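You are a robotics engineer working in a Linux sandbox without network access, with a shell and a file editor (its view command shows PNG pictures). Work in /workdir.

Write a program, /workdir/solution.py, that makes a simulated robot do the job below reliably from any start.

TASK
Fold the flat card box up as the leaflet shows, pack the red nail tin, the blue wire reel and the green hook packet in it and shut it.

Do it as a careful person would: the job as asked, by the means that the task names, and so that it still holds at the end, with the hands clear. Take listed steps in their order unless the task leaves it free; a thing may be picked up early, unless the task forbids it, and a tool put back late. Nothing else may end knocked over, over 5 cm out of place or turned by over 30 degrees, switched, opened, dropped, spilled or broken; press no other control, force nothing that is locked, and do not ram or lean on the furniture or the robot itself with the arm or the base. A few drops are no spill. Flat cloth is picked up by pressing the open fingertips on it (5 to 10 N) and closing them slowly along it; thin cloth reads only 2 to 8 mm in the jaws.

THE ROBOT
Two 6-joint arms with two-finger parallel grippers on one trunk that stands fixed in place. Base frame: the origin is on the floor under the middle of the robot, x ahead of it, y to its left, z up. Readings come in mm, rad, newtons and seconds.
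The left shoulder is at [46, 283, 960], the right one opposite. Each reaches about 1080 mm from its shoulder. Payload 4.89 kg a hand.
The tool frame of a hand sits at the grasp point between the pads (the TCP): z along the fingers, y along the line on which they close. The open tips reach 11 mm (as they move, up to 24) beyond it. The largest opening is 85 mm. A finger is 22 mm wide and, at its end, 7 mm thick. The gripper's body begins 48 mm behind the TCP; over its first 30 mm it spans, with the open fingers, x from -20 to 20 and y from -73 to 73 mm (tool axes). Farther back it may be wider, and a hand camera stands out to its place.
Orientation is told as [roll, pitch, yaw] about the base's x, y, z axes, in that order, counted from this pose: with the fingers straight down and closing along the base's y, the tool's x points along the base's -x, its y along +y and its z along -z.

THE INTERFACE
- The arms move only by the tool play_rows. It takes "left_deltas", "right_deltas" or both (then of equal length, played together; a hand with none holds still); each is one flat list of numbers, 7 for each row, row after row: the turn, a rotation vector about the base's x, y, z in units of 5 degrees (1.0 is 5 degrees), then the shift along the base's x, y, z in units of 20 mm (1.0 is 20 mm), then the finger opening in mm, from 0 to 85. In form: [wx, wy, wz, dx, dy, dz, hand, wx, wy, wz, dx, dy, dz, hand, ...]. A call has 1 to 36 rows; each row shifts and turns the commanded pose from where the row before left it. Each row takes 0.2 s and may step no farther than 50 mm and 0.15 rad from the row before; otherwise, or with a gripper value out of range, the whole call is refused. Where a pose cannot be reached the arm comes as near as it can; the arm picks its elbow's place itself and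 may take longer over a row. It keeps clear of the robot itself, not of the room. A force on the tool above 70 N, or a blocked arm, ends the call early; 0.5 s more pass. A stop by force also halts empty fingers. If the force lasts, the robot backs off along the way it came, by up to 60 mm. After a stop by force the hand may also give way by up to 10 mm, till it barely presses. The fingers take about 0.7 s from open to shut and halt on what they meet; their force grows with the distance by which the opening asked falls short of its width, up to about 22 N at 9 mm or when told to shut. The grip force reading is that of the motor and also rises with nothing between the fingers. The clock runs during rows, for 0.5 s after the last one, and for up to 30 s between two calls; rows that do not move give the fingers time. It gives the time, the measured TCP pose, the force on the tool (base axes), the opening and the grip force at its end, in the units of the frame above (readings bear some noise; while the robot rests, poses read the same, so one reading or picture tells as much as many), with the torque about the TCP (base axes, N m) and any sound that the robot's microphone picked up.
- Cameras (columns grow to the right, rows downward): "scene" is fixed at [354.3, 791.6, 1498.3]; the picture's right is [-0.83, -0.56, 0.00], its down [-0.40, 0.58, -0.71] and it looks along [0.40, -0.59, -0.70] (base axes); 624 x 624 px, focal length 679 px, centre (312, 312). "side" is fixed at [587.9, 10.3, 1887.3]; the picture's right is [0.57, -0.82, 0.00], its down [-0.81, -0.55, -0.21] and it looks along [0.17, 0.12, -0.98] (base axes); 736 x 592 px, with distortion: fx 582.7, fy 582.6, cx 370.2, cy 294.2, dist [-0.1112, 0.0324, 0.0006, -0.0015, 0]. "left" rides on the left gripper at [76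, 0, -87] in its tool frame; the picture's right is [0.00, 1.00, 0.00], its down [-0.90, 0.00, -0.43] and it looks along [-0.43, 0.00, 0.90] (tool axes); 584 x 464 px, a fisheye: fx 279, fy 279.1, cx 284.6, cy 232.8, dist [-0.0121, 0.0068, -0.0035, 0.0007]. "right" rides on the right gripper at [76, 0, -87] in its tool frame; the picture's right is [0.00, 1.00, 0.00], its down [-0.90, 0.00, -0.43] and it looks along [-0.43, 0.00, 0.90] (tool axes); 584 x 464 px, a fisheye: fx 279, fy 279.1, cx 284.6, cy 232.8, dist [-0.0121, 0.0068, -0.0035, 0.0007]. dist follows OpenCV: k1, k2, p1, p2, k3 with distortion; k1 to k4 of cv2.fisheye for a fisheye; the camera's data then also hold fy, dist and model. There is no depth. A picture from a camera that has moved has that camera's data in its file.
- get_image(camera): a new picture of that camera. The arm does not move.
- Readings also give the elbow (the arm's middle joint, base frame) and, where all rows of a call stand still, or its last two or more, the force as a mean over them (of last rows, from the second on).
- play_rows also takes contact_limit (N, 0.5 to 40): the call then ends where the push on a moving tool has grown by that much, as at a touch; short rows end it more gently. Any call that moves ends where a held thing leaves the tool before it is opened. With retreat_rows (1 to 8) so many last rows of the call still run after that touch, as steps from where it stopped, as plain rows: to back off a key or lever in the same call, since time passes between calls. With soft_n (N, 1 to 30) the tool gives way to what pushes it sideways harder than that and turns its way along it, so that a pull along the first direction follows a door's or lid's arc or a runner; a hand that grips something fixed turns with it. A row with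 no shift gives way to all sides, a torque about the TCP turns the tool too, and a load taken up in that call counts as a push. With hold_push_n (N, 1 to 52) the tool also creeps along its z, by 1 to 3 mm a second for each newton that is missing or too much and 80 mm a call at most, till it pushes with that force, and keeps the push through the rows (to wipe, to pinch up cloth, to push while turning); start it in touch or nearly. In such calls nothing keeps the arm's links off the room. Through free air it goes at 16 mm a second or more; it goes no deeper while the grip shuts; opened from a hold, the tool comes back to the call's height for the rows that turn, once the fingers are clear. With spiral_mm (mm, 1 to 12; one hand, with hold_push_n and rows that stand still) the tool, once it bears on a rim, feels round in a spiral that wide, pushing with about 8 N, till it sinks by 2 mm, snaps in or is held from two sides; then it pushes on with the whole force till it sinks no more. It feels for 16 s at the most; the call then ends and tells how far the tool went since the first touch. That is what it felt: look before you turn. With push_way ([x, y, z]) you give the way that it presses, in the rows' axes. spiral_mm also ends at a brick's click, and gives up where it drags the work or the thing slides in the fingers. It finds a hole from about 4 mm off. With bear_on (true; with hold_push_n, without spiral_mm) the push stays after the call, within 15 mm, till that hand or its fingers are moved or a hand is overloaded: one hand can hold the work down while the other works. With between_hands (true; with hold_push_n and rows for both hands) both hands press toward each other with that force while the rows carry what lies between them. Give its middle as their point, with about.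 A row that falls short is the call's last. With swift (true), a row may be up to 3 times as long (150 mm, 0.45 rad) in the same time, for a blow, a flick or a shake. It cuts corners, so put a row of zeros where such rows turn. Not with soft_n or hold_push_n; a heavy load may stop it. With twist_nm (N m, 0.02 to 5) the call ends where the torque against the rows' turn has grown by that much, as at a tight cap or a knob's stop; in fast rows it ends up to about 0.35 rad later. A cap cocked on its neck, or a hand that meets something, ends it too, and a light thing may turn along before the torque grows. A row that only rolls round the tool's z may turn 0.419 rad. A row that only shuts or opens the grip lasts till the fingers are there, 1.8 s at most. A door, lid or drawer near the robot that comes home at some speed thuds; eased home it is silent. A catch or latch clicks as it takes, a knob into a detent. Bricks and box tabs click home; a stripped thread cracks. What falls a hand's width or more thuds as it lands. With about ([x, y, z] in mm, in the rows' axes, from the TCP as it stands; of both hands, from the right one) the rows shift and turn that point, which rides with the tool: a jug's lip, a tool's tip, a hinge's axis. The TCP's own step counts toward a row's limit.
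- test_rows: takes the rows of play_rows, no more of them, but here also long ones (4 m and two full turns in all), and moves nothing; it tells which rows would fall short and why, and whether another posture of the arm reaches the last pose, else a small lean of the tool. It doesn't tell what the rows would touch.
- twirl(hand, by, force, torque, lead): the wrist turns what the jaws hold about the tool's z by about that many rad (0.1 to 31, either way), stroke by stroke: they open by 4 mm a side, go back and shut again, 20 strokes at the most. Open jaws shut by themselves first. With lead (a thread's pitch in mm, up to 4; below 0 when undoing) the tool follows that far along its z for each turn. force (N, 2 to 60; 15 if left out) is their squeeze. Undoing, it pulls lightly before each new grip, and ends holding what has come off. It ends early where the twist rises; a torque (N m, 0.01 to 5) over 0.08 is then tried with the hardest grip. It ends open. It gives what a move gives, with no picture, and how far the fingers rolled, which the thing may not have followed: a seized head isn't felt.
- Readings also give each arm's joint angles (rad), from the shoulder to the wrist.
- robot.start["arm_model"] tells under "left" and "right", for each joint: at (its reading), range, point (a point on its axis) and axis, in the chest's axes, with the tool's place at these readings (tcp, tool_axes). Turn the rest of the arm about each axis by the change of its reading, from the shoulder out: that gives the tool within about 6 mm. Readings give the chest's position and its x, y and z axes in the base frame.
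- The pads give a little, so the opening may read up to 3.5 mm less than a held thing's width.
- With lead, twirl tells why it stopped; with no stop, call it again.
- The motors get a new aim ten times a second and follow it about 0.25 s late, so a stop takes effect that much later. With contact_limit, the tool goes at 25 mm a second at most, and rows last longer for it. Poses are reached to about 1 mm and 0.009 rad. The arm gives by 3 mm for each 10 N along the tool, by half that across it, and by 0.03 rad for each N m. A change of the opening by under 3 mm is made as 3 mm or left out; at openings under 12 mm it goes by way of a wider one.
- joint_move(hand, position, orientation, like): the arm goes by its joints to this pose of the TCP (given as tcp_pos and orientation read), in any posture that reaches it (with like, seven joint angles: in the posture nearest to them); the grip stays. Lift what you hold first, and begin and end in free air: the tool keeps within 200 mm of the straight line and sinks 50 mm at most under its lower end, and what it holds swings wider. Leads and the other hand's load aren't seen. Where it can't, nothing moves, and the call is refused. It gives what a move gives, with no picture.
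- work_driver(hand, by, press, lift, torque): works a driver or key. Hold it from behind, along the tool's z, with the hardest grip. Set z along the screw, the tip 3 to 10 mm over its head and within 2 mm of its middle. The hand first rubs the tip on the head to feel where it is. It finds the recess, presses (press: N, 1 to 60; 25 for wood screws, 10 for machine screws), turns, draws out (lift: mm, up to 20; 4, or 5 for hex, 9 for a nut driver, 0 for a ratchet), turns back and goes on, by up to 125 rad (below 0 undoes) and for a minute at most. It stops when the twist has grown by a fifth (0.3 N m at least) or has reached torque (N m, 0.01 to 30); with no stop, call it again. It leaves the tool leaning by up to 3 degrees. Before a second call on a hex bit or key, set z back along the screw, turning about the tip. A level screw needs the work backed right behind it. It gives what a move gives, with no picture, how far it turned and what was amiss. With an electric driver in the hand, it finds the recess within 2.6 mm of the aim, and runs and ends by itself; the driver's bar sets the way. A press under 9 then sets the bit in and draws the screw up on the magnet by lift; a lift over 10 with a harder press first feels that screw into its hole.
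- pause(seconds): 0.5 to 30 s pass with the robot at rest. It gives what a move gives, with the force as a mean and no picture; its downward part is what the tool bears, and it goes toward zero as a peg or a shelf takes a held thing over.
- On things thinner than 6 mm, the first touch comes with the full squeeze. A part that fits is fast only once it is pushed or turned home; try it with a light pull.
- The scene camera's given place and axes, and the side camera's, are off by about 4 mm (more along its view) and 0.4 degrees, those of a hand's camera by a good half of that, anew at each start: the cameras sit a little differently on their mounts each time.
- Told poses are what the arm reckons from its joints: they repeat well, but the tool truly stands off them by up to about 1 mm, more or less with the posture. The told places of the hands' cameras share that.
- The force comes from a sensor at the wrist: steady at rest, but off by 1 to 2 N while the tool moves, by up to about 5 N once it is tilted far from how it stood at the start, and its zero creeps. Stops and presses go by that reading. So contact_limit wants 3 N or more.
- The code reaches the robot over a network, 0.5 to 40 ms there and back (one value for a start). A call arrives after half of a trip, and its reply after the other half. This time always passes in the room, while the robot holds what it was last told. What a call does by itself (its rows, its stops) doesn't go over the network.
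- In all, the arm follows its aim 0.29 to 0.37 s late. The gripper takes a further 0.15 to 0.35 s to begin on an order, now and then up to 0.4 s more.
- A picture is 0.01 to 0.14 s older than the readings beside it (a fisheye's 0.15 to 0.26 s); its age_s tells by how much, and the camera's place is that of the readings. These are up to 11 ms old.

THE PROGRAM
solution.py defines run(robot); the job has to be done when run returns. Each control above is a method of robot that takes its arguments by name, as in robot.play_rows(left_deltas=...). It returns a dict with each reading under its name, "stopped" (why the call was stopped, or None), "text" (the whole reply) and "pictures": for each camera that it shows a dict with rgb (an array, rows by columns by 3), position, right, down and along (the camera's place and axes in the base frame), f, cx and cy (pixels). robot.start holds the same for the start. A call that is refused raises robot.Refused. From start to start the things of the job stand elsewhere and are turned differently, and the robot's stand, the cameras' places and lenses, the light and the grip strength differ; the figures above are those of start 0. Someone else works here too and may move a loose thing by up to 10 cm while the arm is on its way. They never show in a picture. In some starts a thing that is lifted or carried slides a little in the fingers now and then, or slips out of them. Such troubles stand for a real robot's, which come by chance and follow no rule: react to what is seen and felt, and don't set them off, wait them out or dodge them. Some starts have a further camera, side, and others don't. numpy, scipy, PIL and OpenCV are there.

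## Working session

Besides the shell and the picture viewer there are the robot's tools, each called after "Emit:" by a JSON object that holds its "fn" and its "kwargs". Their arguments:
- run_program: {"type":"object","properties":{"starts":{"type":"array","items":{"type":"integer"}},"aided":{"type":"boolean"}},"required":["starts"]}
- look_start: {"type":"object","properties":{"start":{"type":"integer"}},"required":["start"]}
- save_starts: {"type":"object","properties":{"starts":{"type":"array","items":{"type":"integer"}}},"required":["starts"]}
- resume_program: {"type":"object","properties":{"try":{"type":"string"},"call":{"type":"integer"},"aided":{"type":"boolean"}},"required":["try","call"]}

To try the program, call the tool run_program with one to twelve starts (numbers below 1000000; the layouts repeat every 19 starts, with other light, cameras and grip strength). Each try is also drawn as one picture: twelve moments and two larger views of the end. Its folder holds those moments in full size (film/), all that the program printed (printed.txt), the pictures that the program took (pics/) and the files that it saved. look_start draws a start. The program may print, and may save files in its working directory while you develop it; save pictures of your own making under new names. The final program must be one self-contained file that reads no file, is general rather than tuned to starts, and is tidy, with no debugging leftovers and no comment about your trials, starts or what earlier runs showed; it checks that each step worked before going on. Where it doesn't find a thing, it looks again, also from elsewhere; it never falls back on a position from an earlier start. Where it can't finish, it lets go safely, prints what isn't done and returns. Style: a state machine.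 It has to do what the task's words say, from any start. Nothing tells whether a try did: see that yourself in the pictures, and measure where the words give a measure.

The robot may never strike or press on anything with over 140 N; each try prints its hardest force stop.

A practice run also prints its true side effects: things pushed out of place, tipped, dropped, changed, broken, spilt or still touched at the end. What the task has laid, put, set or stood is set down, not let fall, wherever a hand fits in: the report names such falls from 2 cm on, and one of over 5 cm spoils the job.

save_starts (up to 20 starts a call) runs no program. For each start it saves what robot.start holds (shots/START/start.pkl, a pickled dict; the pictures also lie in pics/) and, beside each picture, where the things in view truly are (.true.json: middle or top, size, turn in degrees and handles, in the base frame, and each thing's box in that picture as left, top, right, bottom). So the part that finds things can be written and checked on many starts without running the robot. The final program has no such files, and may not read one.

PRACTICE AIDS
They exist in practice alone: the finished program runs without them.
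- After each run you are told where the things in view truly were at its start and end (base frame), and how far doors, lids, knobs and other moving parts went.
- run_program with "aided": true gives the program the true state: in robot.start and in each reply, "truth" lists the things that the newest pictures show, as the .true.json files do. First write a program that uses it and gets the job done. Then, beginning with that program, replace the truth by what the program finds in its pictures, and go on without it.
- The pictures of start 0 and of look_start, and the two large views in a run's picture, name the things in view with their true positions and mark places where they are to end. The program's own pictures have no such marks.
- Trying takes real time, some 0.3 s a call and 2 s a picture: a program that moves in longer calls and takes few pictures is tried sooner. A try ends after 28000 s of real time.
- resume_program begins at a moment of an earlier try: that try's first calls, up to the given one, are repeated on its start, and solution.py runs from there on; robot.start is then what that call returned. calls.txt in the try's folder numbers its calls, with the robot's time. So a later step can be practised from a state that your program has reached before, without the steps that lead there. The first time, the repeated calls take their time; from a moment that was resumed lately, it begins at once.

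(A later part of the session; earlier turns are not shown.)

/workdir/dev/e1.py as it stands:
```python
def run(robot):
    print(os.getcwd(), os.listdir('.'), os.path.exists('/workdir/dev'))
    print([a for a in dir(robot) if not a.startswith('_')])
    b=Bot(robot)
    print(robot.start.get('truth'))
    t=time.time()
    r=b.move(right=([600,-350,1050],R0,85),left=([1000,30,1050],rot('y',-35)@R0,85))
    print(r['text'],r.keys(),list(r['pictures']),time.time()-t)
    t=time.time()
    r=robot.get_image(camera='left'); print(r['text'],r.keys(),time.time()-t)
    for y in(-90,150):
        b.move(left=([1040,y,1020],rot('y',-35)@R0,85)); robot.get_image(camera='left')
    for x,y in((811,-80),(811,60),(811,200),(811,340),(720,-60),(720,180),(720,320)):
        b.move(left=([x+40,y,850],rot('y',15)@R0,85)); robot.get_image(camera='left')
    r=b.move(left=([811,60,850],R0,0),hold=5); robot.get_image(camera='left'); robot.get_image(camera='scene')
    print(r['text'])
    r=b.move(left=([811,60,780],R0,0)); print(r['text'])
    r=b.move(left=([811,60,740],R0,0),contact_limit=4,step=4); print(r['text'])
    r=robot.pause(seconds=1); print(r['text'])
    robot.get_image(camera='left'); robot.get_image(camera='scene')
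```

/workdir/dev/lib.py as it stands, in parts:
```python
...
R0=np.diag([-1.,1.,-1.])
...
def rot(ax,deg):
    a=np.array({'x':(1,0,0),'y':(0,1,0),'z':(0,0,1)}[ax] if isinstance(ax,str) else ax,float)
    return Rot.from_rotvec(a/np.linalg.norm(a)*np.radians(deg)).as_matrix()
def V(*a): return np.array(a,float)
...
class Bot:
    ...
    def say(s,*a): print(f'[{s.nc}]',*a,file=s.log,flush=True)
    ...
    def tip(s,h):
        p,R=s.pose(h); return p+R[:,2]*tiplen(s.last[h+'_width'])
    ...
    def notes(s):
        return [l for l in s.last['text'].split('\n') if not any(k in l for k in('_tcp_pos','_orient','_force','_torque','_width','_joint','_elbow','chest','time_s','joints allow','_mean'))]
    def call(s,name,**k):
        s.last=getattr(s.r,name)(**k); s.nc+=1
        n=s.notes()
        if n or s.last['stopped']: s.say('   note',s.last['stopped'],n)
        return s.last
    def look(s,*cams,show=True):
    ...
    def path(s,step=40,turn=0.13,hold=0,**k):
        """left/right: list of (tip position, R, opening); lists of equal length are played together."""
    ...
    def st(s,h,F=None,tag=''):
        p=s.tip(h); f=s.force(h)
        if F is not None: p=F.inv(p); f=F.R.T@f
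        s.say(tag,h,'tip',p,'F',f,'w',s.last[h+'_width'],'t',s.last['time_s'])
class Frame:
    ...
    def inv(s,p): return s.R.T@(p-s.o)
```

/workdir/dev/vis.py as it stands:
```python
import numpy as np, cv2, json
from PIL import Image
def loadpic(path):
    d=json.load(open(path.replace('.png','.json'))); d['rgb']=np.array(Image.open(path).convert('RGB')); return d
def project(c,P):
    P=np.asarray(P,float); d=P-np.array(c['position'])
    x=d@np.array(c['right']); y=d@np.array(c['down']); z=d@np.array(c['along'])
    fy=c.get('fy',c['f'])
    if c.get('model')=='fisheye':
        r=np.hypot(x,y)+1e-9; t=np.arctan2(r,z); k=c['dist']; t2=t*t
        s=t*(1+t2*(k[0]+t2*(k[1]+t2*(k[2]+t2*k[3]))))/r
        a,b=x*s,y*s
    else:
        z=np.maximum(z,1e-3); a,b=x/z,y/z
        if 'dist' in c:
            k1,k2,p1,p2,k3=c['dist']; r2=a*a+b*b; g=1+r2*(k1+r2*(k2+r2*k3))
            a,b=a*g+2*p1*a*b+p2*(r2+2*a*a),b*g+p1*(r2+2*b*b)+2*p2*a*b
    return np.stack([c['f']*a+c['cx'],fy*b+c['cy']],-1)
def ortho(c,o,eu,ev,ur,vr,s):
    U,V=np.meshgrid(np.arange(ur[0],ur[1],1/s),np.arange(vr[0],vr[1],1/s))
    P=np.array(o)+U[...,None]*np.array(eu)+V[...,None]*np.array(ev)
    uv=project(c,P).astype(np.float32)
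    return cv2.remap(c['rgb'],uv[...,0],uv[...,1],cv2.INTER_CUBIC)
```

Emit:
{"fn": "run_program", "kwargs": {"starts": [0], "aided": true}}

```text
start 0: the program ran to its end; ended at 113 s after 42 calls; force stops 0; side effects: kit box is still touched; picture: runs/003_start0/film.png
truly, at the start (base frame, mm): flat card box middle [811.0, 52.0, 741.0], turned -5.0 degrees; red nail tin middle [706.0, -254.0, 751.0], turned 38.0 degrees; flat card box inside top [811.0, 54.0, 743.0], turned -5.0 degrees; blue wire reel middle [879.0, -369.0, 751.0], turned 43.0 degrees; green hook packet middle [712.0, 582.0, 751.0], turned -136.0 degrees; flat card box left back ear middle [693.0, 180.0, 741.0], turned to 0.0 degrees (shut 90.0, open 0.0); flat card box left lid wing middle [713.0, 296.0, 741.0], turned to 0.0 degrees (shut 90.0, open 0.0); flat card box left front ear middle [674.0, -55.0, 741.0], turned to -0.0 degrees (shut 90.0, open 0.0); flat card box left side middle [683.0, 62.0, 741.0], turned to 0.0 degrees (shut 90.0, open 0.0); flat card box back wall middle [821.0, 170.0, 741.0], turned to -0.0 degrees (shut 90.0, open 0.0); flat card box lid middle [830.0, 283.0, 741.0], turned to 0.0 degrees (shut 90.0, open 0.0); flat card box inner wall middle [797.0, -125.0, 741.0], turned to -0.0 degrees (shut 90.0, open 0.0); flat card box wall top middle [799.0, -96.0, 741.0], turned to -0.0 degrees (shut 90.0, open 0.0); flat card box front wall middle [802.0, -66.0, 741.0], turned to -0.0 degrees (shut 90.0, open 0.0); flat card box lid flap middle [838.0, 391.0, 741.0], turned to 0.0 degrees (shut 90.0, open 0.0)
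truly, at the end (base frame, mm): flat card box middle [812.0, 52.0, 741.0], turned -5.0 degrees; red nail tin middle [706.0, -254.0, 751.0], turned 38.0 degrees; flat card box inside top [813.0, 54.0, 743.0], turned -5.0 degrees; blue wire reel middle [879.0, -369.0, 751.0], turned 43.0 degrees; green hook packet middle [712.0, 582.0, 751.0], turned -136.0 degrees; flat card box front wall middle [802.0, -66.0, 741.0], turned to 0.0 degrees (shut 90.0, open 0.0); flat card box left side middle [685.0, 63.0, 742.0], turned to 0.6 degrees (shut 90.0, open 0.0); flat card box left back ear middle [695.0, 180.0, 742.0], turned to 0.0 degrees (shut 90.0, open 0.0); flat card box wall top middle [800.0, -95.0, 741.0], turned to -0.0 degrees (shut 90.0, open 0.0); flat card box inner wall middle [798.0, -125.0, 742.0], turned to -0.0 degrees (shut 90.0, open 0.0); flat card box right front ear middle [930.0, -76.0, 742.0], turned to 0.0 degrees (shut 90.0, open 0.0); flat card box right side middle [940.0, 42.0, 741.0], turned to 0.0 degrees (shut 90.0, open 0.0); flat card box left front ear middle [675.0, -54.0, 742.0], turned to -0.0 degrees (shut 90.0, open 0.0); flat card box back wall middle [822.0, 170.0, 741.0], turned to 0.0 degrees (shut 90.0, open 0.0); flat card box left lid wing middle [715.0, 296.0, 742.0], turned to 0.0 degrees (shut 90.0, open 0.0); flat card box right back ear middle [950.0, 159.0, 742.0], turned to 0.0 degrees (shut 90.0, open 0.0)
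truly, parts that move: flat card box left back ear turns from 90 (shut) to 0 (open) degrees: 0 at the start, 0 to 0 on the way, 0 at the end; flat card box left lid wing turns from 90 (shut) to 0 (open) degrees: 0 at the start, 0 to 0 on the way, 0 at the end; flat card box left front ear turns from 90 (shut) to 0 (open) degrees: -0 at the start, -0 to -0 on the way, -0 at the end; flat card box left side turns from 90 (shut) to 0 (open) degrees: 0 at the start, 0 to 0.7 on the way, 0.6 at the end; flat card box back wall turns from 90 (shut) to 0 (open) degrees: -0 at the start, -0 to -0 on the way, 0 at the end; flat card box lid turns from 90 (shut) to 0 (open) degrees: 0 at the start, 0 to 0 on the way, -0 at the end; flat card box inner wall turns from 90 (shut) to 0 (open) degrees: -0 at the start, -0 to -0 on the way, -0 at the end; flat card box wall top turns from 90 (shut) to 0 (open) degrees: -0 at the start, -0 to -0 on the way, -0 at the end
```

```bash
cd /workdir; cat $(ls -d runs/* | tail -1)/log.txt | cut -c1-260
```

```text
[2]  right tip [ 20.4 -49.8  15.7] F [-0.7  0.2  0.2] w 0.0 t 4.5
[2]  left tip [-120.1   49.9   15. ] F [ 0.4 -0.4 -0.5] w 0.0 t 4.5
[3]    note stopped in row 8 (right hand): the force on the tool changed by as much as was asked; the commanded pose now lies on the row's line, as far along as the tool got ["stopped in row 8 (right hand): the force on the tool changed by as much as was asked
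[3] touch right tip [ 19.5 -50.2   5.6] F [-0.4  0.2  1.9] w 0.0 t 6.7
[4]  right tip [ 19.5 -50.2   5.7] F [-0.2  0.4  1.8] w 0.0 t 7.7
[5]    note stopped in row 9 (left hand): the force on the tool changed by as much as was asked; the commanded pose now lies on the row's line, as far along as the tool got ["stopped in row 9 (left hand): the force on the tool changed by as much as was asked; 
[5] touch left tip [-120.4   49.9    3.2] F [-0.3 -0.7  1. ] w 0.0 t 9.9
[6]  left tip [-120.4   49.9    3.3] F [-0.2 -0.6  0.8] w 0.0 t 10.9
[7]    note None ['right_still pressing with: 15']
[7] bear right tip [ 19.7 -50.3   4.5] F [-4.  -1.9 13.9] w 0.0 t 12.8
[8]    note None ['right_still pressing with: 15']
[8]  left tip [-175.2   50.     1.7] F [ 0.  -0.2 -0.1] w 0.0 t 15.5
[8]  right tip [ 19.8 -50.3   4.5] F [-4.  -1.7 15.3] w 0.0 t 15.5
[9]    note stopped in row 13 (left hand): the force on the tool changed by as much as was asked; the commanded pose now lies on the row's line, as far along as the tool got ['right_still pressing with: 15', "stopped in row 13 (left hand): the force on the too
[9] edge left tip [-165.4   50.     1.7] F [-0.2 -0.5 -0.2] w 0.0 t 18.7
[10]    note None ['right_still pressing with: 15']
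[10]  left tip [-165.5   50.     1.8] F [-0.1 -0.5 -0.3] w 0.0 t 19.7
[11]    T ([812.0, 52.0, 741.0], -5.0, 0) {}
[12]    note None ['right_still pressing with: 15']
[12] lift left tip [-158.4   50.    17.7] F [-0.3 -0.3 -0.2] w 0.0 t 22.6
[12]  right tip [ 20.3 -50.1   4.6] F [-1.5 -0.8 15. ] w 0.0 t 22.6
[13]    T ([812.0, 52.0, 741.0], -5.0, 0) {'left side': 0.7}
[14]    note None ['right_still pressing with: 15']
[14] at 45 left tip [-150.6   49.6   18.2] F [-0.5 -0.3 -0.3] w 0.0 t 24.3
[15]    T ([812.0, 52.0, 741.0], -5.0, 0) {'left side': 0.7}
[16]    note None ['right_still pressing with: 15']
[16] off left tip [-174.5   50.5   12. ] F [ 0.3 -0.2 -0.2] w 0.0 t 26.6
[17]    T ([812.0, 52.0, 741.0], -5.0, 0) {'left side': 0.7}
[18]    note None ['right_still pressing with: 15']
[18] at 75 left tip [-128.2   49.6   24.9] F [-0.2 -0.1 -0.1] w 0.0 t 30.5
[19]    T ([812.0, 52.0, 741.0], -5.0, 0) {'left side': 0.7}
[20]    note None ['right_still pressing with: 15']
[20] off left tip [-175.4   50.2   11.8] F [ 0.2 -0.1 -0.1] w 0.0 t 33.5
[21]    T ([812.0, 52.0, 741.0], -5.0, 0) {'left side': 0.7}
[22]    note None ['right_still pressing with: 15']
[22] at 90 left tip [-115.2   50.5   29.5] F [-0.2 -0.1 -0.2] w 0.0 t 38.0
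[23]    T ([812.0, 52.0, 741.0], -5.0, 0) {'left side': 0.7}
[24]    note None ['right_still pressing with: 15']
[24] off left tip [-176.2   50.3   11.7] F [ 0.1 -0.2  0.1] w 0.0 t 41.1
[25]    T ([812.0, 52.0, 741.0], -5.0, 0) {'left side': 0.7}
[26]    note None ['right_still pressing with: 15']
[26] at 110 left tip [-102.6   50.6   34.3] F [-0.3 -0.3  0. ] w 0.0 t 46.4
[27]    T ([812.0, 52.0, 741.0], -5.0, 0) {'left side': 0.6}
[28]    note None ['right_still pressing with: 15']
[28] off left tip [-175.9   50.3   11.4] F [ 0.2 -0.1 -0.1] w 0.0 t 49.9
[29]    T ([812.0, 52.0, 741.0], -5.0, 0) {'left side': 0.6}
[30]    note None ['right_still pressing with: 15']
[30] at 130 left tip [-87.1  49.8  30.3] F [-0.  -0.   0.1] w 0.0 t 56.3
[31]    T ([812.0, 52.0, 741.0], -5.0, 0) {'left side': 0.6}
[32]    note None ['right_still pressing with: 15']
[32] off left tip [-176.    49.5   11.3] F [ 0.   0.1 -0.4] w 0.0 t 60.4
[33]    T ([812.0, 52.0, 741.0], -5.0, 0) {'left side': 0.6}
[34]    note None ['right_still pressing with: 15']
[34] at 150 left tip [-76.6  49.6  21. ] F [-0.2 -0.2 -0. ] w 0.0 t 67.5
[35]    T ([812.0, 52.0, 741.0], -5.0, 0) {'left side': 0.6}
[36]    note None ['right_still pressing with: 15']
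[36] off left tip [-175.6   49.1   11.4] F [ 0.2 -0.1 -0.2] w 0.0 t 72.0
[37]    T ([812.0, 52.0, 741.0], -5.0, 0) {'left side': 0.6}
[38]    note None ['right_still pressing with: 15']
[39]    T ([812.0, 52.0, 741.0], -5.0, 0) {'left side': 0.6}
[40]    note None ['right_still pressing with: 15']
[42]    T ([812.0, 52.0, 741.0], -5.0, 0) {'left side': 0.6}
```

```bash
cd /workdir; python3 - <<'E'
import re
s=open('dev/lib.py').read()
s=s.replace("""        n=s.notes()
        if n or s.last['stopped']: s.say('   note',s.last['stopped'],n)""","""        n=[l[:110] for l in s.notes() if 'still pressing' not in l and 'changed by as much' not in l]
        if n: s.say('   note',n)""")
open('dev/lib.py','w').write(s)
E
cat > dev/e2.py <<'E'
def run(robot):
    b=Bot(robot); F=Frame(811,52,-4.8)
    RR=F.R@rot('x',25)@rot('y',-10)@R0; RL=F.R@R0
    b.path(right=(F(20,-50,60),RR,0),left=(F(-180,60,60),RL,0),hold=2)
    b.path(right=(F(20,-50,15),RR,0),left=(F(-170,60,10),RL,0))
    b.path(right=(F(20,-50,-5),RR,0),contact_limit=5,step=2); b.st('right',F,'touch')
    b.path(left=(F(-170,60,-5),RL,0),contact_limit=3,step=2); b.st('left',F,'touch')
    z0=F.inv(b.tip('left'))[2]+0.3
    b.path(right=(b.tip('right'),RR,0),hold=5,hold_push_n=25,push_way=[0,0,-1],bear_on=True); b.st('right',F,'bear')
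    b.path(left=(F(-170,60,z0),RL,0),step=10); b.st('left',F); b.st('right',F)
    b.path(left=(F(-155,60,z0),RL,0),contact_limit=4,step=1); b.st('left',F,'edge')
    b.path(left=(b.tip('left'),RL,0),hold=4,hold_push_n=5,push_way=list(F.R[:,0])); b.st('left',F,'push'); b.st('right',F)
    for i in range(4):
        b.path(left=(b.tip('left')+V(0,0,3),RL,0),step=1,hold_push_n=5,push_way=list(F.R[:,0])); b.st('left',F,'lift'); b.st('right',F)
        b.look('left')
    for ang,wp in((45,[(-101.5-37-12,12)]),(75,[(-101.5-14-12,25)]),(90,[(-114,30)]),(110,[(-114,30),(-102,35)]),(130,[(-114,30),(-102,35),(-86,31)]),(150,[(-114,30),(-102,35),(-86,31),(-76,22)])):
        b.path(left=[(F(u,60,z),RL,0) for u,z in wp],step=4,hold=3); b.st('left',F,f'at {ang}'); b.look('left')
        b.path(left=[(F(u,60,z),RL,0) for u,z in wp[::-1]]+[(F(-170,60,8),RL,0)],step=8,hold=3); b.look('left')
        if b.T['left side']['now']<2: return
    b.call('pause',seconds=10); b.look('left')
    b.call('pause',seconds=30); b.look('left','scene')
E
cat dev/lib.py dev/e2.py > solution.py; cat > L <<'E'
#!/bin/bash
d=$(ls -d /workdir/runs/* | tail -${2:-1} | head -1); echo $d; tail -n ${1:-200} $d/log.txt | cut -c1-300
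E
chmod +x L
```

```text
(no output)
```

Emit:
{"fn": "run_program", "kwargs": {"starts": [0], "aided": true}}

```text
start 0: the program ran to its end; ended at 25 s after 20 calls; force stops 0; side effects: kit box is still touched; picture: runs/004_start0/film.png
truly, at the start (base frame, mm): flat card box middle [811.0, 52.0, 741.0], turned -5.0 degrees; red nail tin middle [706.0, -254.0, 751.0], turned 38.0 degrees; flat card box inside top [811.0, 54.0, 743.0], turned -5.0 degrees; blue wire reel middle [879.0, -369.0, 751.0], turned 43.0 degrees; green hook packet middle [712.0, 582.0, 751.0], turned -136.0 degrees; flat card box left back ear middle [693.0, 180.0, 741.0], turned to 0.0 degrees (shut 90.0, open 0.0); flat card box left lid wing middle [713.0, 296.0, 741.0], turned to 0.0 degrees (shut 90.0, open 0.0); flat card box left front ear middle [674.0, -55.0, 741.0], turned to -0.0 degrees (shut 90.0, open 0.0); flat card box left side middle [683.0, 62.0, 741.0], turned to 0.0 degrees (shut 90.0, open 0.0); flat card box back wall middle [821.0, 170.0, 741.0], turned to -0.0 degrees (shut 90.0, open 0.0); flat card box lid middle [830.0, 283.0, 741.0], turned to 0.0 degrees (shut 90.0, open 0.0); flat card box inner wall middle [797.0, -125.0, 741.0], turned to -0.0 degrees (shut 90.0, open 0.0); flat card box wall top middle [799.0, -96.0, 741.0], turned to -0.0 degrees (shut 90.0, open 0.0); flat card box front wall middle [802.0, -66.0, 741.0], turned to -0.0 degrees (shut 90.0, open 0.0); flat card box lid flap middle [838.0, 391.0, 741.0], turned to 0.0 degrees (shut 90.0, open 0.0)
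truly, at the end (base frame, mm): flat card box middle [812.0, 52.0, 741.0], turned -5.0 degrees; red nail tin middle [706.0, -254.0, 751.0], turned 38.0 degrees; flat card box inside top [812.0, 54.0, 743.0], turned -5.0 degrees; blue wire reel middle [879.0, -369.0, 751.0], turned 43.0 degrees; green hook packet middle [712.0, 582.0, 751.0], turned -136.0 degrees; flat card box front wall middle [802.0, -66.0, 741.0], turned to 0.0 degrees (shut 90.0, open 0.0); flat card box left back ear middle [695.0, 180.0, 742.0], turned to 0.0 degrees (shut 90.0, open 0.0); flat card box left side middle [685.0, 63.0, 742.0], turned to 0.3 degrees (shut 90.0, open 0.0); flat card box wall top middle [800.0, -95.0, 742.0], turned to -0.0 degrees (shut 90.0, open 0.0); flat card box inner wall middle [797.0, -125.0, 742.0], turned to -0.0 degrees (shut 90.0, open 0.0); flat card box right front ear middle [930.0, -76.0, 742.0], turned to 0.0 degrees (shut 90.0, open 0.0); flat card box right side middle [940.0, 41.0, 741.0], turned to 0.0 degrees (shut 90.0, open 0.0); flat card box left front ear middle [675.0, -54.0, 742.0], turned to 0.0 degrees (shut 90.0, open 0.0); flat card box back wall middle [822.0, 170.0, 741.0], turned to 0.0 degrees (shut 90.0, open 0.0); flat card box left lid wing middle [715.0, 296.0, 741.0], turned to 0.0 degrees (shut 90.0, open 0.0); flat card box right back ear middle [950.0, 159.0, 741.0], turned to 0.0 degrees (shut 90.0, open 0.0)
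truly, parts that move: flat card box left back ear turns from 90 (shut) to 0 (open) degrees: 0 at the start, 0 to 0 on the way, 0 at the end; flat card box left lid wing turns from 90 (shut) to 0 (open) degrees: 0 at the start, 0 to 0 on the way, 0 at the end; flat card box left front ear turns from 90 (shut) to 0 (open) degrees: -0 at the start, -0 to -0 on the way, 0 at the end; flat card box left side turns from 90 (shut) to 0 (open) degrees: 0 at the start, 0 to 5.1 on the way, 0.3 at the end; flat card box back wall turns from 90 (shut) to 0 (open) degrees: -0 at the start, -0 to -0 on the way, 0 at the end; flat card box lid turns from 90 (shut) to 0 (open) degrees: 0 at the start, 0 to 0 on the way, 0 at the end; flat card box inner wall turns from 90 (shut) to 0 (open) degrees: -0 at the start, -0 to -0 on the way, -0 at the end; flat card box wall top turns from 90 (shut) to 0 (open) degrees: -0 at the start, -0 to -0 on the way, -0 at the end
```

```bash
cd /workdir; ./L
```

```text
/workdir/runs/004_start0
[3] touch right tip [ 19.5 -50.1   5.4] F [-0.8  0.6  1.6] w 0.0 t 6.8
[4] touch left tip [-169.    60.    -0.3] F [-0.2 -0.2  0.5] w 0.0 t 8.8
[5] bear right tip [ 19.5 -50.1   4.4] F [-6.1 -2.1 20.6] w 0.0 t 10.7
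[6]  left tip [-170.1   59.7    0.8] F [-0.4 -0.2  0.2] w 0.0 t 11.6
[6]  right tip [ 19.5 -50.1   4.4] F [-6.3 -2.1 24.5] w 0.0 t 11.6
[7] edge left tip [-165.3   59.7   -0. ] F [-0.1 -0.4  0. ] w 0.0 t 14.0
[8] push left tip [-164.8   59.7    0.6] F [-4.9  0.3  1.4] w 0.0 t 15.7
[8]  right tip [ 20.1 -50.    4.4] F [-5.  -1.7 24.1] w 0.0 t 15.7
[9] lift left tip [-164.3   59.7    1.9] F [-5.5  0.8 -0.7] w 0.0 t 17.0
[9]  right tip [ 20.4 -50.4   4.4] F [-5.1 -2.  23.8] w 0.0 t 17.0
[10]    T ([812.0, 52.0, 741.0], -5.0, 0) {'left side': 1.5}
[11] lift left tip [-164.1   60.1    5.5] F [-3.6 -0.9 -2.1] w 0.0 t 18.4
[11]  right tip [ 20.4 -50.3   4.4] F [-4.6 -1.5 23.9] w 0.0 t 18.4
[12]    T ([812.0, 52.0, 741.0], -5.0, 0) {'left side': 5.1}
[13] lift left tip [-162.2   59.8    9.9] F [ 0.  -0.2  0. ] w 0.0 t 19.7
[13]  right tip [ 20.5 -50.3   4.4] F [-4.2 -1.5 24.8] w 0.0 t 19.7
[14]    T ([812.0, 52.0, 741.0], -5.0, 0) {}
[15] lift left tip [-158.2   59.8   11.9] F [-0.2 -0.3 -0.1] w 0.0 t 21.0
[15]  right tip [ 20.5 -50.3   4.4] F [-4.3 -1.3 24. ] w 0.0 t 21.0
[16]    T ([812.0, 52.0, 741.0], -5.0, 0) {}
[17] at 45 left tip [-150.    60.1   12.4] F [-0.2 -0.4  0.1] w 0.0 t 22.7
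[18]    T ([812.0, 52.0, 741.0], -5.0, 0) {}
[20]    T ([812.0, 52.0, 741.0], -5.0, 0) {}
```

```bash
cd /workdir; cat > dev/e2.py <<'E'
def run(robot):
    b=Bot(robot); F=Frame(811,52,-4.8)
    RR=F.R@rot('x',25)@rot('y',-10)@R0; RL=F.R@R0
    b.path(right=(F(20,-50,60),RR,0),left=(F(-180,60,60),RL,0),hold=2)
    b.path(right=(F(20,-50,15),RR,0),left=(F(-170,60,10),RL,0))
    b.path(right=(F(20,-50,-5),RR,0),contact_limit=5,step=2); b.st('right',F,'touch')
    b.path(left=(F(-170,60,-5),RL,0),contact_limit=3,step=2); b.st('left',F,'touch')
    z0=F.inv(b.tip('left'))[2]+0.3
    b.path(right=(b.tip('right'),RR,0),hold=5,hold_push_n=25,push_way=[0,0,-1],bear_on=True); b.st('right',F,'bear')
    b.path(left=(F(-170,60,z0),RL,0),step=10); b.st('left',F); b.st('right',F)
    b.path(left=(F(-155,60,z0),RL,0),contact_limit=4,step=1); b.st('left',F,'edge')
    b.path(left=(b.tip('left'),RL,0),hold=4,hold_push_n=11,push_way=list(F.R[:,0])); b.st('left',F,'push'); b.st('right',F)
    for i in range(8):
        b.path(left=(b.tip('left')+F.R@V(0.2*i,0,3),RL,0),step=1,hold=2,hold_push_n=11,push_way=list(F.R[:,0])); b.st('left',F,'lift')
        b.look('left')
    b.st('right',F)
    for ang,wp in((45,[(-101.5-37-12,20)]),(75,[(-101.5-14-12,25)]),(90,[(-114,30)]),(110,[(-114,30),(-102,35)]),(130,[(-114,30),(-102,35),(-86,31)]),(150,[(-114,30),(-102,35),(-86,31),(-76,22)])):
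        b.path(left=[(F(u,60,z),RL,0) for u,z in wp],step=4,hold=3); b.st('left',F,f'at {ang}'); b.look('left')
        b.path(left=[(F(u,60,z),RL,0) for u,z in wp[::-1]]+[(F(-170,60,8),RL,0)],step=8,hold=3); b.look('left')
        if b.T['left side']['now']<2: return
    b.call('pause',seconds=10); b.look('left')
    b.call('pause',seconds=30); b.look('left','scene')
E
cat dev/lib.py dev/e2.py > solution.py
```

```text
(no output)
```

Emit:
{"fn": "run_program", "kwargs": {"starts": [0], "aided": true}}

```text
start 0: the program ran to its end; ended at 37 s after 28 calls; force stops 0; side effects: kit box is still touched; picture: runs/005_start0/film.png
truly, at the start (base frame, mm): flat card box middle [811.0, 52.0, 741.0], turned -5.0 degrees; red nail tin middle [706.0, -254.0, 751.0], turned 38.0 degrees; flat card box inside top [811.0, 54.0, 743.0], turned -5.0 degrees; blue wire reel middle [879.0, -369.0, 751.0], turned 43.0 degrees; green hook packet middle [712.0, 582.0, 751.0], turned -136.0 degrees; flat card box left back ear middle [693.0, 180.0, 741.0], turned to 0.0 degrees (shut 90.0, open 0.0); flat card box left lid wing middle [713.0, 296.0, 741.0], turned to 0.0 degrees (shut 90.0, open 0.0); flat card box left front ear middle [674.0, -55.0, 741.0], turned to -0.0 degrees (shut 90.0, open 0.0); flat card box left side middle [683.0, 62.0, 741.0], turned to 0.0 degrees (shut 90.0, open 0.0); flat card box back wall middle [821.0, 170.0, 741.0], turned to -0.0 degrees (shut 90.0, open 0.0); flat card box lid middle [830.0, 283.0, 741.0], turned to 0.0 degrees (shut 90.0, open 0.0); flat card box inner wall middle [797.0, -125.0, 741.0], turned to -0.0 degrees (shut 90.0, open 0.0); flat card box wall top middle [799.0, -96.0, 741.0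], turned to -0.0 degrees (shut 90.0, open 0.0); flat card box front wall middle [802.0, -66.0, 741.0], turned to -0.0 degrees (shut 90.0, open 0.0); flat card box lid flap middle [838.0, 391.0, 741.0], turned to 0.0 degrees (shut 90.0, open 0.0)
truly, at the end (base frame, mm): flat card box middle [817.0, 51.0, 741.0], turned -6.0 degrees; red nail tin middle [706.0, -254.0, 751.0], turned 38.0 degrees; flat card box inside top [817.0, 53.0, 743.0], turned -6.0 degrees; blue wire reel middle [879.0, -369.0, 751.0], turned 43.0 degrees; green hook packet middle [712.0, 582.0, 751.0], turned -136.0 degrees; flat card box front wall middle [804.0, -66.0, 742.0], turned to 0.0 degrees (shut 90.0, open 0.0); flat card box left side middle [689.0, 65.0, 741.0], turned to 0.0 degrees (shut 90.0, open 0.0); flat card box left back ear middle [702.0, 182.0, 742.0], turned to 0.0 degrees (shut 90.0, open 0.0); flat card box wall top middle [801.0, -96.0, 742.0], turned to -0.0 degrees (shut 90.0, open 0.0); flat card box inner wall middle [798.0, -125.0, 742.0], turned to -0.0 degrees (shut 90.0, open 0.0); flat card box right front ear middle [932.0, -79.0, 742.0], turned to 0.0 degrees (shut 90.0, open 0.0); flat card box right side middle [944.0, 38.0, 742.0], turned to 0.1 degrees (shut 90.0, open 0.0); flat card box left front ear middle [677.0, -52.0, 742.0], turned to 0.0 degrees (shut 90.0, open 0.0); flat card box back wall middle [829.0, 169.0, 741.0], turned to 0.0 degrees (shut 90.0, open 0.0); flat card box left lid wing middle [724.0, 297.0, 742.0], turned to 0.0 degrees (shut 90.0, open 0.0); flat card box right back ear middle [956.0, 155.0, 742.0], turned to 0.0 degrees (shut 90.0, open 0.0)
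truly, parts that move: flat card box left back ear turns from 90 (shut) to 0 (open) degrees: 0 at the start, 0 to 0 on the way, 0 at the end; flat card box left lid wing turns from 90 (shut) to 0 (open) degrees: 0 at the start, 0 to 0 on the way, 0 at the end; flat card box left front ear turns from 90 (shut) to 0 (open) degrees: -0 at the start, -0 to -0 on the way, 0 at the end; flat card box left side turns from 90 (shut) to 0 (open) degrees: 0 at the start, 0 to 13.7 on the way, 0 at the end; flat card box back wall turns from 90 (shut) to 0 (open) degrees: -0 at the start, -0 to -0 on the way, 0 at the end; flat card box lid turns from 90 (shut) to 0 (open) degrees: 0 at the start, 0 to 0 on the way, 0 at the end; flat card box inner wall turns from 90 (shut) to 0 (open) degrees: -0 at the start, -0 to -0 on the way, -0 at the end; flat card box wall top turns from 90 (shut) to 0 (open) degrees: -0 at the start, -0 to -0 on the way, -0 at the end
```

```bash
cd /workdir; ./L
```

```text
/workdir/runs/005_start0
[3] touch right tip [ 19.5 -50.1   5.4] F [-0.8  0.6  1.6] w 0.0 t 6.8
[4] touch left tip [-169.    60.    -0.3] F [-0.2 -0.2  0.5] w 0.0 t 8.8
[5] bear right tip [ 19.5 -50.1   4.4] F [-6.1 -2.1 20.6] w 0.0 t 10.7
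[6]  left tip [-170.1   59.7    0.8] F [-0.4 -0.2  0.2] w 0.0 t 11.6
[6]  right tip [ 19.5 -50.1   4.4] F [-6.3 -2.1 24.5] w 0.0 t 11.6
[7] edge left tip [-165.3   59.7   -0. ] F [-0.1 -0.4  0. ] w 0.0 t 14.0
[8] push left tip [-162.4   60.8    0.7] F [-8.4  2.4  2.5] w 0.0 t 15.7
[8]  right tip [ 21.4 -50.4   4.6] F [-2.4 -2.  24. ] w 0.0 t 15.7
[9] lift left tip [-160.9   61.4    2.3] F [-8.7  2.3 -0.7] w 0.0 t 17.4
[10]    T ([815.0, 52.0, 741.0], -5.0, 0) {'left side': 1.7}
[11] lift left tip [-159.8   61.7    5.2] F [-9.9  4.2 -1.4] w 0.0 t 19.5
[12]    T ([815.0, 51.0, 741.0], -6.0, 0) {'left side': 4.9}
[13] lift left tip [-158.8   61.4    8. ] F [-10.2   4.5  -1.7] w 0.0 t 21.4
[14]    T ([816.0, 51.0, 741.0], -6.0, 0) {'left side': 7.8}
[15] lift left tip [-157.8   61.3   11.1] F [-8.8  3.2 -2. ] w 0.0 t 23.3
[16]    T ([816.0, 51.0, 741.0], -6.0, 0) {'left side': 10.8}
[17] lift left tip [-156.4   61.2   14.5] F [-9.1  2.1 -1.9] w 0.0 t 25.2
[18]    T ([817.0, 51.0, 741.0], -6.0, 0) {'left side': 13.7}
[19] lift left tip [-146.5   60.3   19.5] F [-0.1 -0.2 -0.1] w 0.0 t 27.1
[20]    T ([817.0, 51.0, 741.0], -6.0, 0) {}
[21] lift left tip [-127.8   59.8   22.6] F [-0.2 -0.3 -0.1] w 0.0 t 29.1
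[22]    T ([817.0, 51.0, 741.0], -6.0, 0) {}
[23] lift left tip [-109.3   60.5   26. ] F [-0.1 -0.1 -0.1] w 0.0 t 31.0
[24]    T ([817.0, 51.0, 741.0], -6.0, 0) {}
[24]  right tip [ 23.7 -51.2   4.5] F [ 3.  -1.3 24.7] w 0.0 t 31.0
[25] at 45 left tip [-151.3   59.7   20. ] F [ 0.3 -0.2 -0.1] w 0.0 t 34.5
[26]    T ([817.0, 51.0, 741.0], -6.0, 0) {}
[28]    T ([817.0, 51.0, 741.0], -6.0, 0) {}
```

```bash
cd /workdir; cat > dev/e2.py <<'E'
def run(robot):
    b=Bot(robot); F=Frame(811,52,-4.8); v=40
    RR=F.R@rot('x',35)@rot('y',-15)@R0; RL=F.R@R0
    b.path(right=(F(0,v,60),RR,0),left=(F(-180,v,60),RL,0),hold=2)
    b.path(right=(F(0,v,15),RR,0),left=(F(-168,v,10),RL,0))
    b.path(right=(F(0,v,-5),RR,0),contact_limit=5,step=2); b.st('right',F,'touch')
    z0=0.2
    b.path(right=(b.tip('right'),RR,0),hold=5,hold_push_n=30,push_way=[0,0,-1],bear_on=True); b.st('right',F,'bear')
    b.path(left=(F(-168,v,z0),RL,0),step=3); b.st('left',F); b.st('right',F)
    b.path(left=(F(-155,v,z0),RL,0),contact_limit=4,step=1); b.st('left',F,'edge')
    p=b.tip('left')
    b.path(left=[(p,RL,0)]*4+[(p+F.R@V(53*(1-np.cos(a)),0,53*np.sin(a)),RL,0) for a in np.radians(np.arange(3,43,3))],hold_push_n=11,push_way=list(F.R[:,0])); b.st('left',F,'push'); b.st('right',F)
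    b.look('left')
    b.path(left=(b.tip('left')+F.R@V(-30,0,-5),RL,0),step=5);b.look('left')
    b.path(left=(F(-170,v,1),RL,0),step=5);
    for ang,wp in((45,[(-160,8),(-101.5-37-12,25)]),(75,[(-101.5-14-12,25)]),(90,[(-114,30)]),(110,[(-114,30),(-102,35)]),(130,[(-114,30),(-102,35),(-86,31)]),(150,[(-114,30),(-102,35),(-86,31),(-76,22)])):
        b.path(left=[(F(u,v,z),RL,0) for u,z in wp],step=4,hold=3); b.st('left',F,f'at {ang}'); b.look('left')
        b.path(left=[(F(u,v,z),RL,0) for u,z in wp[::-1]]+[(F(-170,v,8),RL,0)],step=8,hold=3); b.look('left')
        if b.T['left side']['now']<2: return
    b.call('pause',seconds=10); b.look('left')
    b.call('pause',seconds=30); b.look('left','scene')
E
cat dev/lib.py dev/e2.py > solution.py
```

```text
(no output)
```

Emit:
{"fn": "run_program", "kwargs": {"starts": [0], "aided": true}}

```text
start 0: the program ran to its end; ended at 113 s after 40 calls; force stops 0; side effects: kit box is still touched; picture: runs/006_start0/film.png
truly, at the start (base frame, mm): flat card box middle [811.0, 52.0, 741.0], turned -5.0 degrees; red nail tin middle [706.0, -254.0, 751.0], turned 38.0 degrees; flat card box inside top [811.0, 54.0, 743.0], turned -5.0 degrees; blue wire reel middle [879.0, -369.0, 751.0], turned 43.0 degrees; green hook packet middle [712.0, 582.0, 751.0], turned -136.0 degrees; flat card box left back ear middle [693.0, 180.0, 741.0], turned to 0.0 degrees (shut 90.0, open 0.0); flat card box left lid wing middle [713.0, 296.0, 741.0], turned to 0.0 degrees (shut 90.0, open 0.0); flat card box left front ear middle [674.0, -55.0, 741.0], turned to -0.0 degrees (shut 90.0, open 0.0); flat card box left side middle [683.0, 62.0, 741.0], turned to 0.0 degrees (shut 90.0, open 0.0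); flat card box back wall middle [821.0, 170.0, 741.0], turned to -0.0 degrees (shut 90.0, open 0.0); flat card box lid middle [830.0, 283.0, 741.0], turned to 0.0 degrees (shut 90.0, open 0.0); flat card box inner wall middle [797.0, -125.0, 741.0], turned to -0.0 degrees (shut 90.0, open 0.0); flat card box wall top middle [799.0, -96.0, 741.0], turned to -0.0 degrees (shut 90.0, open 0.0); flat card box front wall middle [802.0, -66.0, 741.0], turned to -0.0 degrees (shut 90.0, open 0.0); flat card box lid flap middle [838.0, 391.0, 741.0], turned to 0.0 degrees (shut 90.0, open 0.0)
truly, at the end (base frame, mm): flat card box middle [814.0, 52.0, 741.0], turned -4.0 degrees; red nail tin middle [706.0, -254.0, 751.0], turned 38.0 degrees; flat card box inside top [815.0, 54.0, 743.0], turned -4.0 degrees; blue wire reel middle [879.0, -369.0, 751.0], turned 43.0 degrees; green hook packet middle [712.0, 582.0, 751.0], turned -136.0 degrees; flat card box left side middle [687.0, 62.0, 745.0], turned to 7.0 degrees (shut 90.0, open 0.0); flat card box left back ear middle [696.0, 179.0, 745.0], turned to 0.0 degrees (shut 90.0, open 0.0); flat card box back wall middle [824.0, 170.0, 741.0], turned to 0.1 degrees (shut 90.0, open 0.0); flat card box right side middle [942.0, 42.0, 742.0], turned to 0.1 degrees (shut 90.0, open 0.0); flat card box front wall middle [805.0, -66.0, 742.0], turned to -0.0 degrees (shut 90.0, open 0.0); flat card box right back ear middle [951.0, 159.0, 742.0], turned to 0.1 degrees (shut 90.0, open 0.0); flat card box left front ear middle [678.0, -55.0, 745.0], turned to -0.0 degrees (shut 90.0, open 0.0); flat card box wall top middle [803.0, -96.0, 742.0], turned to -0.0 degrees (shut 90.0, open 0.0); flat card box right front ear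 middle [933.0, -75.0, 742.0], turned to -0.0 degrees (shut 90.0, open 0.0); flat card box left lid wing middle [715.0, 295.0, 742.0], turned to 0.0 degrees (shut 90.0, open 0.0); flat card box inner wall middle [801.0, -125.0, 742.0], turned to -0.0 degrees (shut 90.0, open 0.0)
truly, parts that move: flat card box left back ear turns from 90 (shut) to 0 (open) degrees: 0 at the start, 0 to 0.1 on the way, 0 at the end; flat card box left lid wing turns from 90 (shut) to 0 (open) degrees: 0 at the start, 0 to 0 on the way, 0 at the end; flat card box left front ear turns from 90 (shut) to 0 (open) degrees: -0 at the start, -0 to -0 on the way, -0 at the end; flat card box left side turns from 90 (shut) to 0 (open) degrees: 0 at the start, 0 to 23.2 on the way, 7 at the end; flat card box back wall turns from 90 (shut) to 0 (open) degrees: -0 at the start, -0 to 0.1 on the way, 0.1 at the end; flat card box lid turns from 90 (shut) to 0 (open) degrees: 0 at the start, -0.1 to 0 on the way, -0.1 at the end; flat card box inner wall turns from 90 (shut) to 0 (open) degrees: -0 at the start, -0 to -0 on the way, -0 at the end; flat card box wall top turns from 90 (shut) to 0 (open) degrees: -0 at the start, -0 to -0 on the way, -0 at the end
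```

```bash
cd /workdir; ./L
```

```text
/workdir/runs/006_start0
[3] touch right tip [ 0.  40.2  7.1] F [-0.8  0.   1.2] w 0.0 t 6.8
[4] bear right tip [ 0.1 40.3  5.4] F [-5.9 -2.7 24.1] w 0.0 t 8.7
[5]  left tip [-168.1   39.7    0.8] F [0.1 0.  0.1] w 0.0 t 10.3
[5]  right tip [ 0.1 40.3  5.4] F [-6.9 -2.9 30.6] w 0.0 t 10.3
[6] edge left tip [-165.1   40.3    0.9] F [-1.4 -1.2  0.3] w 0.0 t 12.1
[7] push left tip [-138.7   40.3   36.7] F [-0.4 -0.1 -0.1] w 0.0 t 16.4
[7]  right tip [ 1.5 40.3  5.3] F [-3.9 -1.4 29.8] w 0.0 t 16.4
[8]    T ([812.0, 52.0, 741.0], -5.0, 0) {'left side': 2.3}
[10]    T ([812.0, 52.0, 741.0], -5.0, 0) {'left side': 2.3}
[12] at 45 left tip [-156.7   40.1   22.8] F [-16.8   1.3   1.9] w 0.0 t 24.7
[13]    T ([815.0, 52.0, 741.0], -4.0, 0) {'left side': 23.2}
[15]    T ([815.0, 52.0, 741.0], -4.0, 0) {'left side': 7.0}
[16] at 75 left tip [-127.9   40.1   23.6] F [-0.4 -0.1 -0.1] w 0.0 t 30.9
[17]    T ([815.0, 52.0, 741.0], -4.0, 0) {'left side': 7.0}
[19]    T ([815.0, 52.0, 741.0], -4.0, 0) {'left side': 7.0}
[20] at 90 left tip [-113.9   39.8   29.7] F [-0.3 -0.1 -0.2] w 0.0 t 38.1
[21]    T ([815.0, 52.0, 741.0], -4.0, 0) {'left side': 7.0}
[23]    T ([815.0, 52.0, 741.0], -4.0, 0) {'left side': 7.0}
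[24] at 110 left tip [-102.    39.8   34.6] F [-0.3 -0.4 -0.1] w 0.0 t 46.6
[25]    T ([815.0, 52.0, 741.0], -4.0, 0) {'left side': 7.0}
[27]    T ([815.0, 52.0, 741.0], -4.0, 0) {'left side': 7.0}
[28] at 130 left tip [-86.   39.5  30.6] F [-0.1  0.  -0.1] w 0.0 t 56.4
[29]    T ([815.0, 52.0, 741.0], -4.0, 0) {'left side': 7.0}
[31]    T ([815.0, 52.0, 741.0], -4.0, 0) {'left side': 7.0}
[32] at 150 left tip [-75.8  39.   22.1] F [-3.4  1.   1.9] w 0.0 t 67.7
[33]    T ([815.0, 52.0, 741.0], -4.0, 0) {'left side': 7.0}
[35]    T ([815.0, 52.0, 741.0], -4.0, 0) {'left side': 7.0}
[37]    T ([815.0, 52.0, 741.0], -4.0, 0) {'left side': 7.0}
[40]    T ([814.0, 52.0, 741.0], -4.0, 0) {'left side': 7.0}
```

```bash
cd /workdir; cat > /tmp/o.py <<'E'
import sys; sys.path.insert(0,'/workdir/dev')
from vis import *
S=0.33
tiles=[]
for s in range(19):
    c=loadpic(f'/workdir/shots/{s}/pics/000_side.png')
    im=ortho(c,[0,0,740],(0,-1,0),(-1,0,0),(-720,720),(-1300,-550),S)
    im=np.clip(im*(110/np.median(im[60:200,100:380])),0,255).astype(np.uint8)
    for x in range(600,1300,100):
        y=int((1300-x)*S); cv2.line(im,(0,y),(im.shape[1],y),(255,255,0) if x in(600,1100) else (90,90,90),1) if x in(600,700,1100) else None
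    cv2.line(im,(int(720*S),0),(int(720*S),im.shape[0]),(90,90,90))
    cv2.putText(im,str(s),(5,20),0,0.7,(255,255,255),2)
    tiles.append(im)
tiles.append(tiles[0]*0)
Image.fromarray(np.vstack([np.hstack(tiles[i:i+4]) for i in range(0,20,4)])).save('/tmp/a.png')
E
python3 /tmp/o.py
```

```text
(no output)
```

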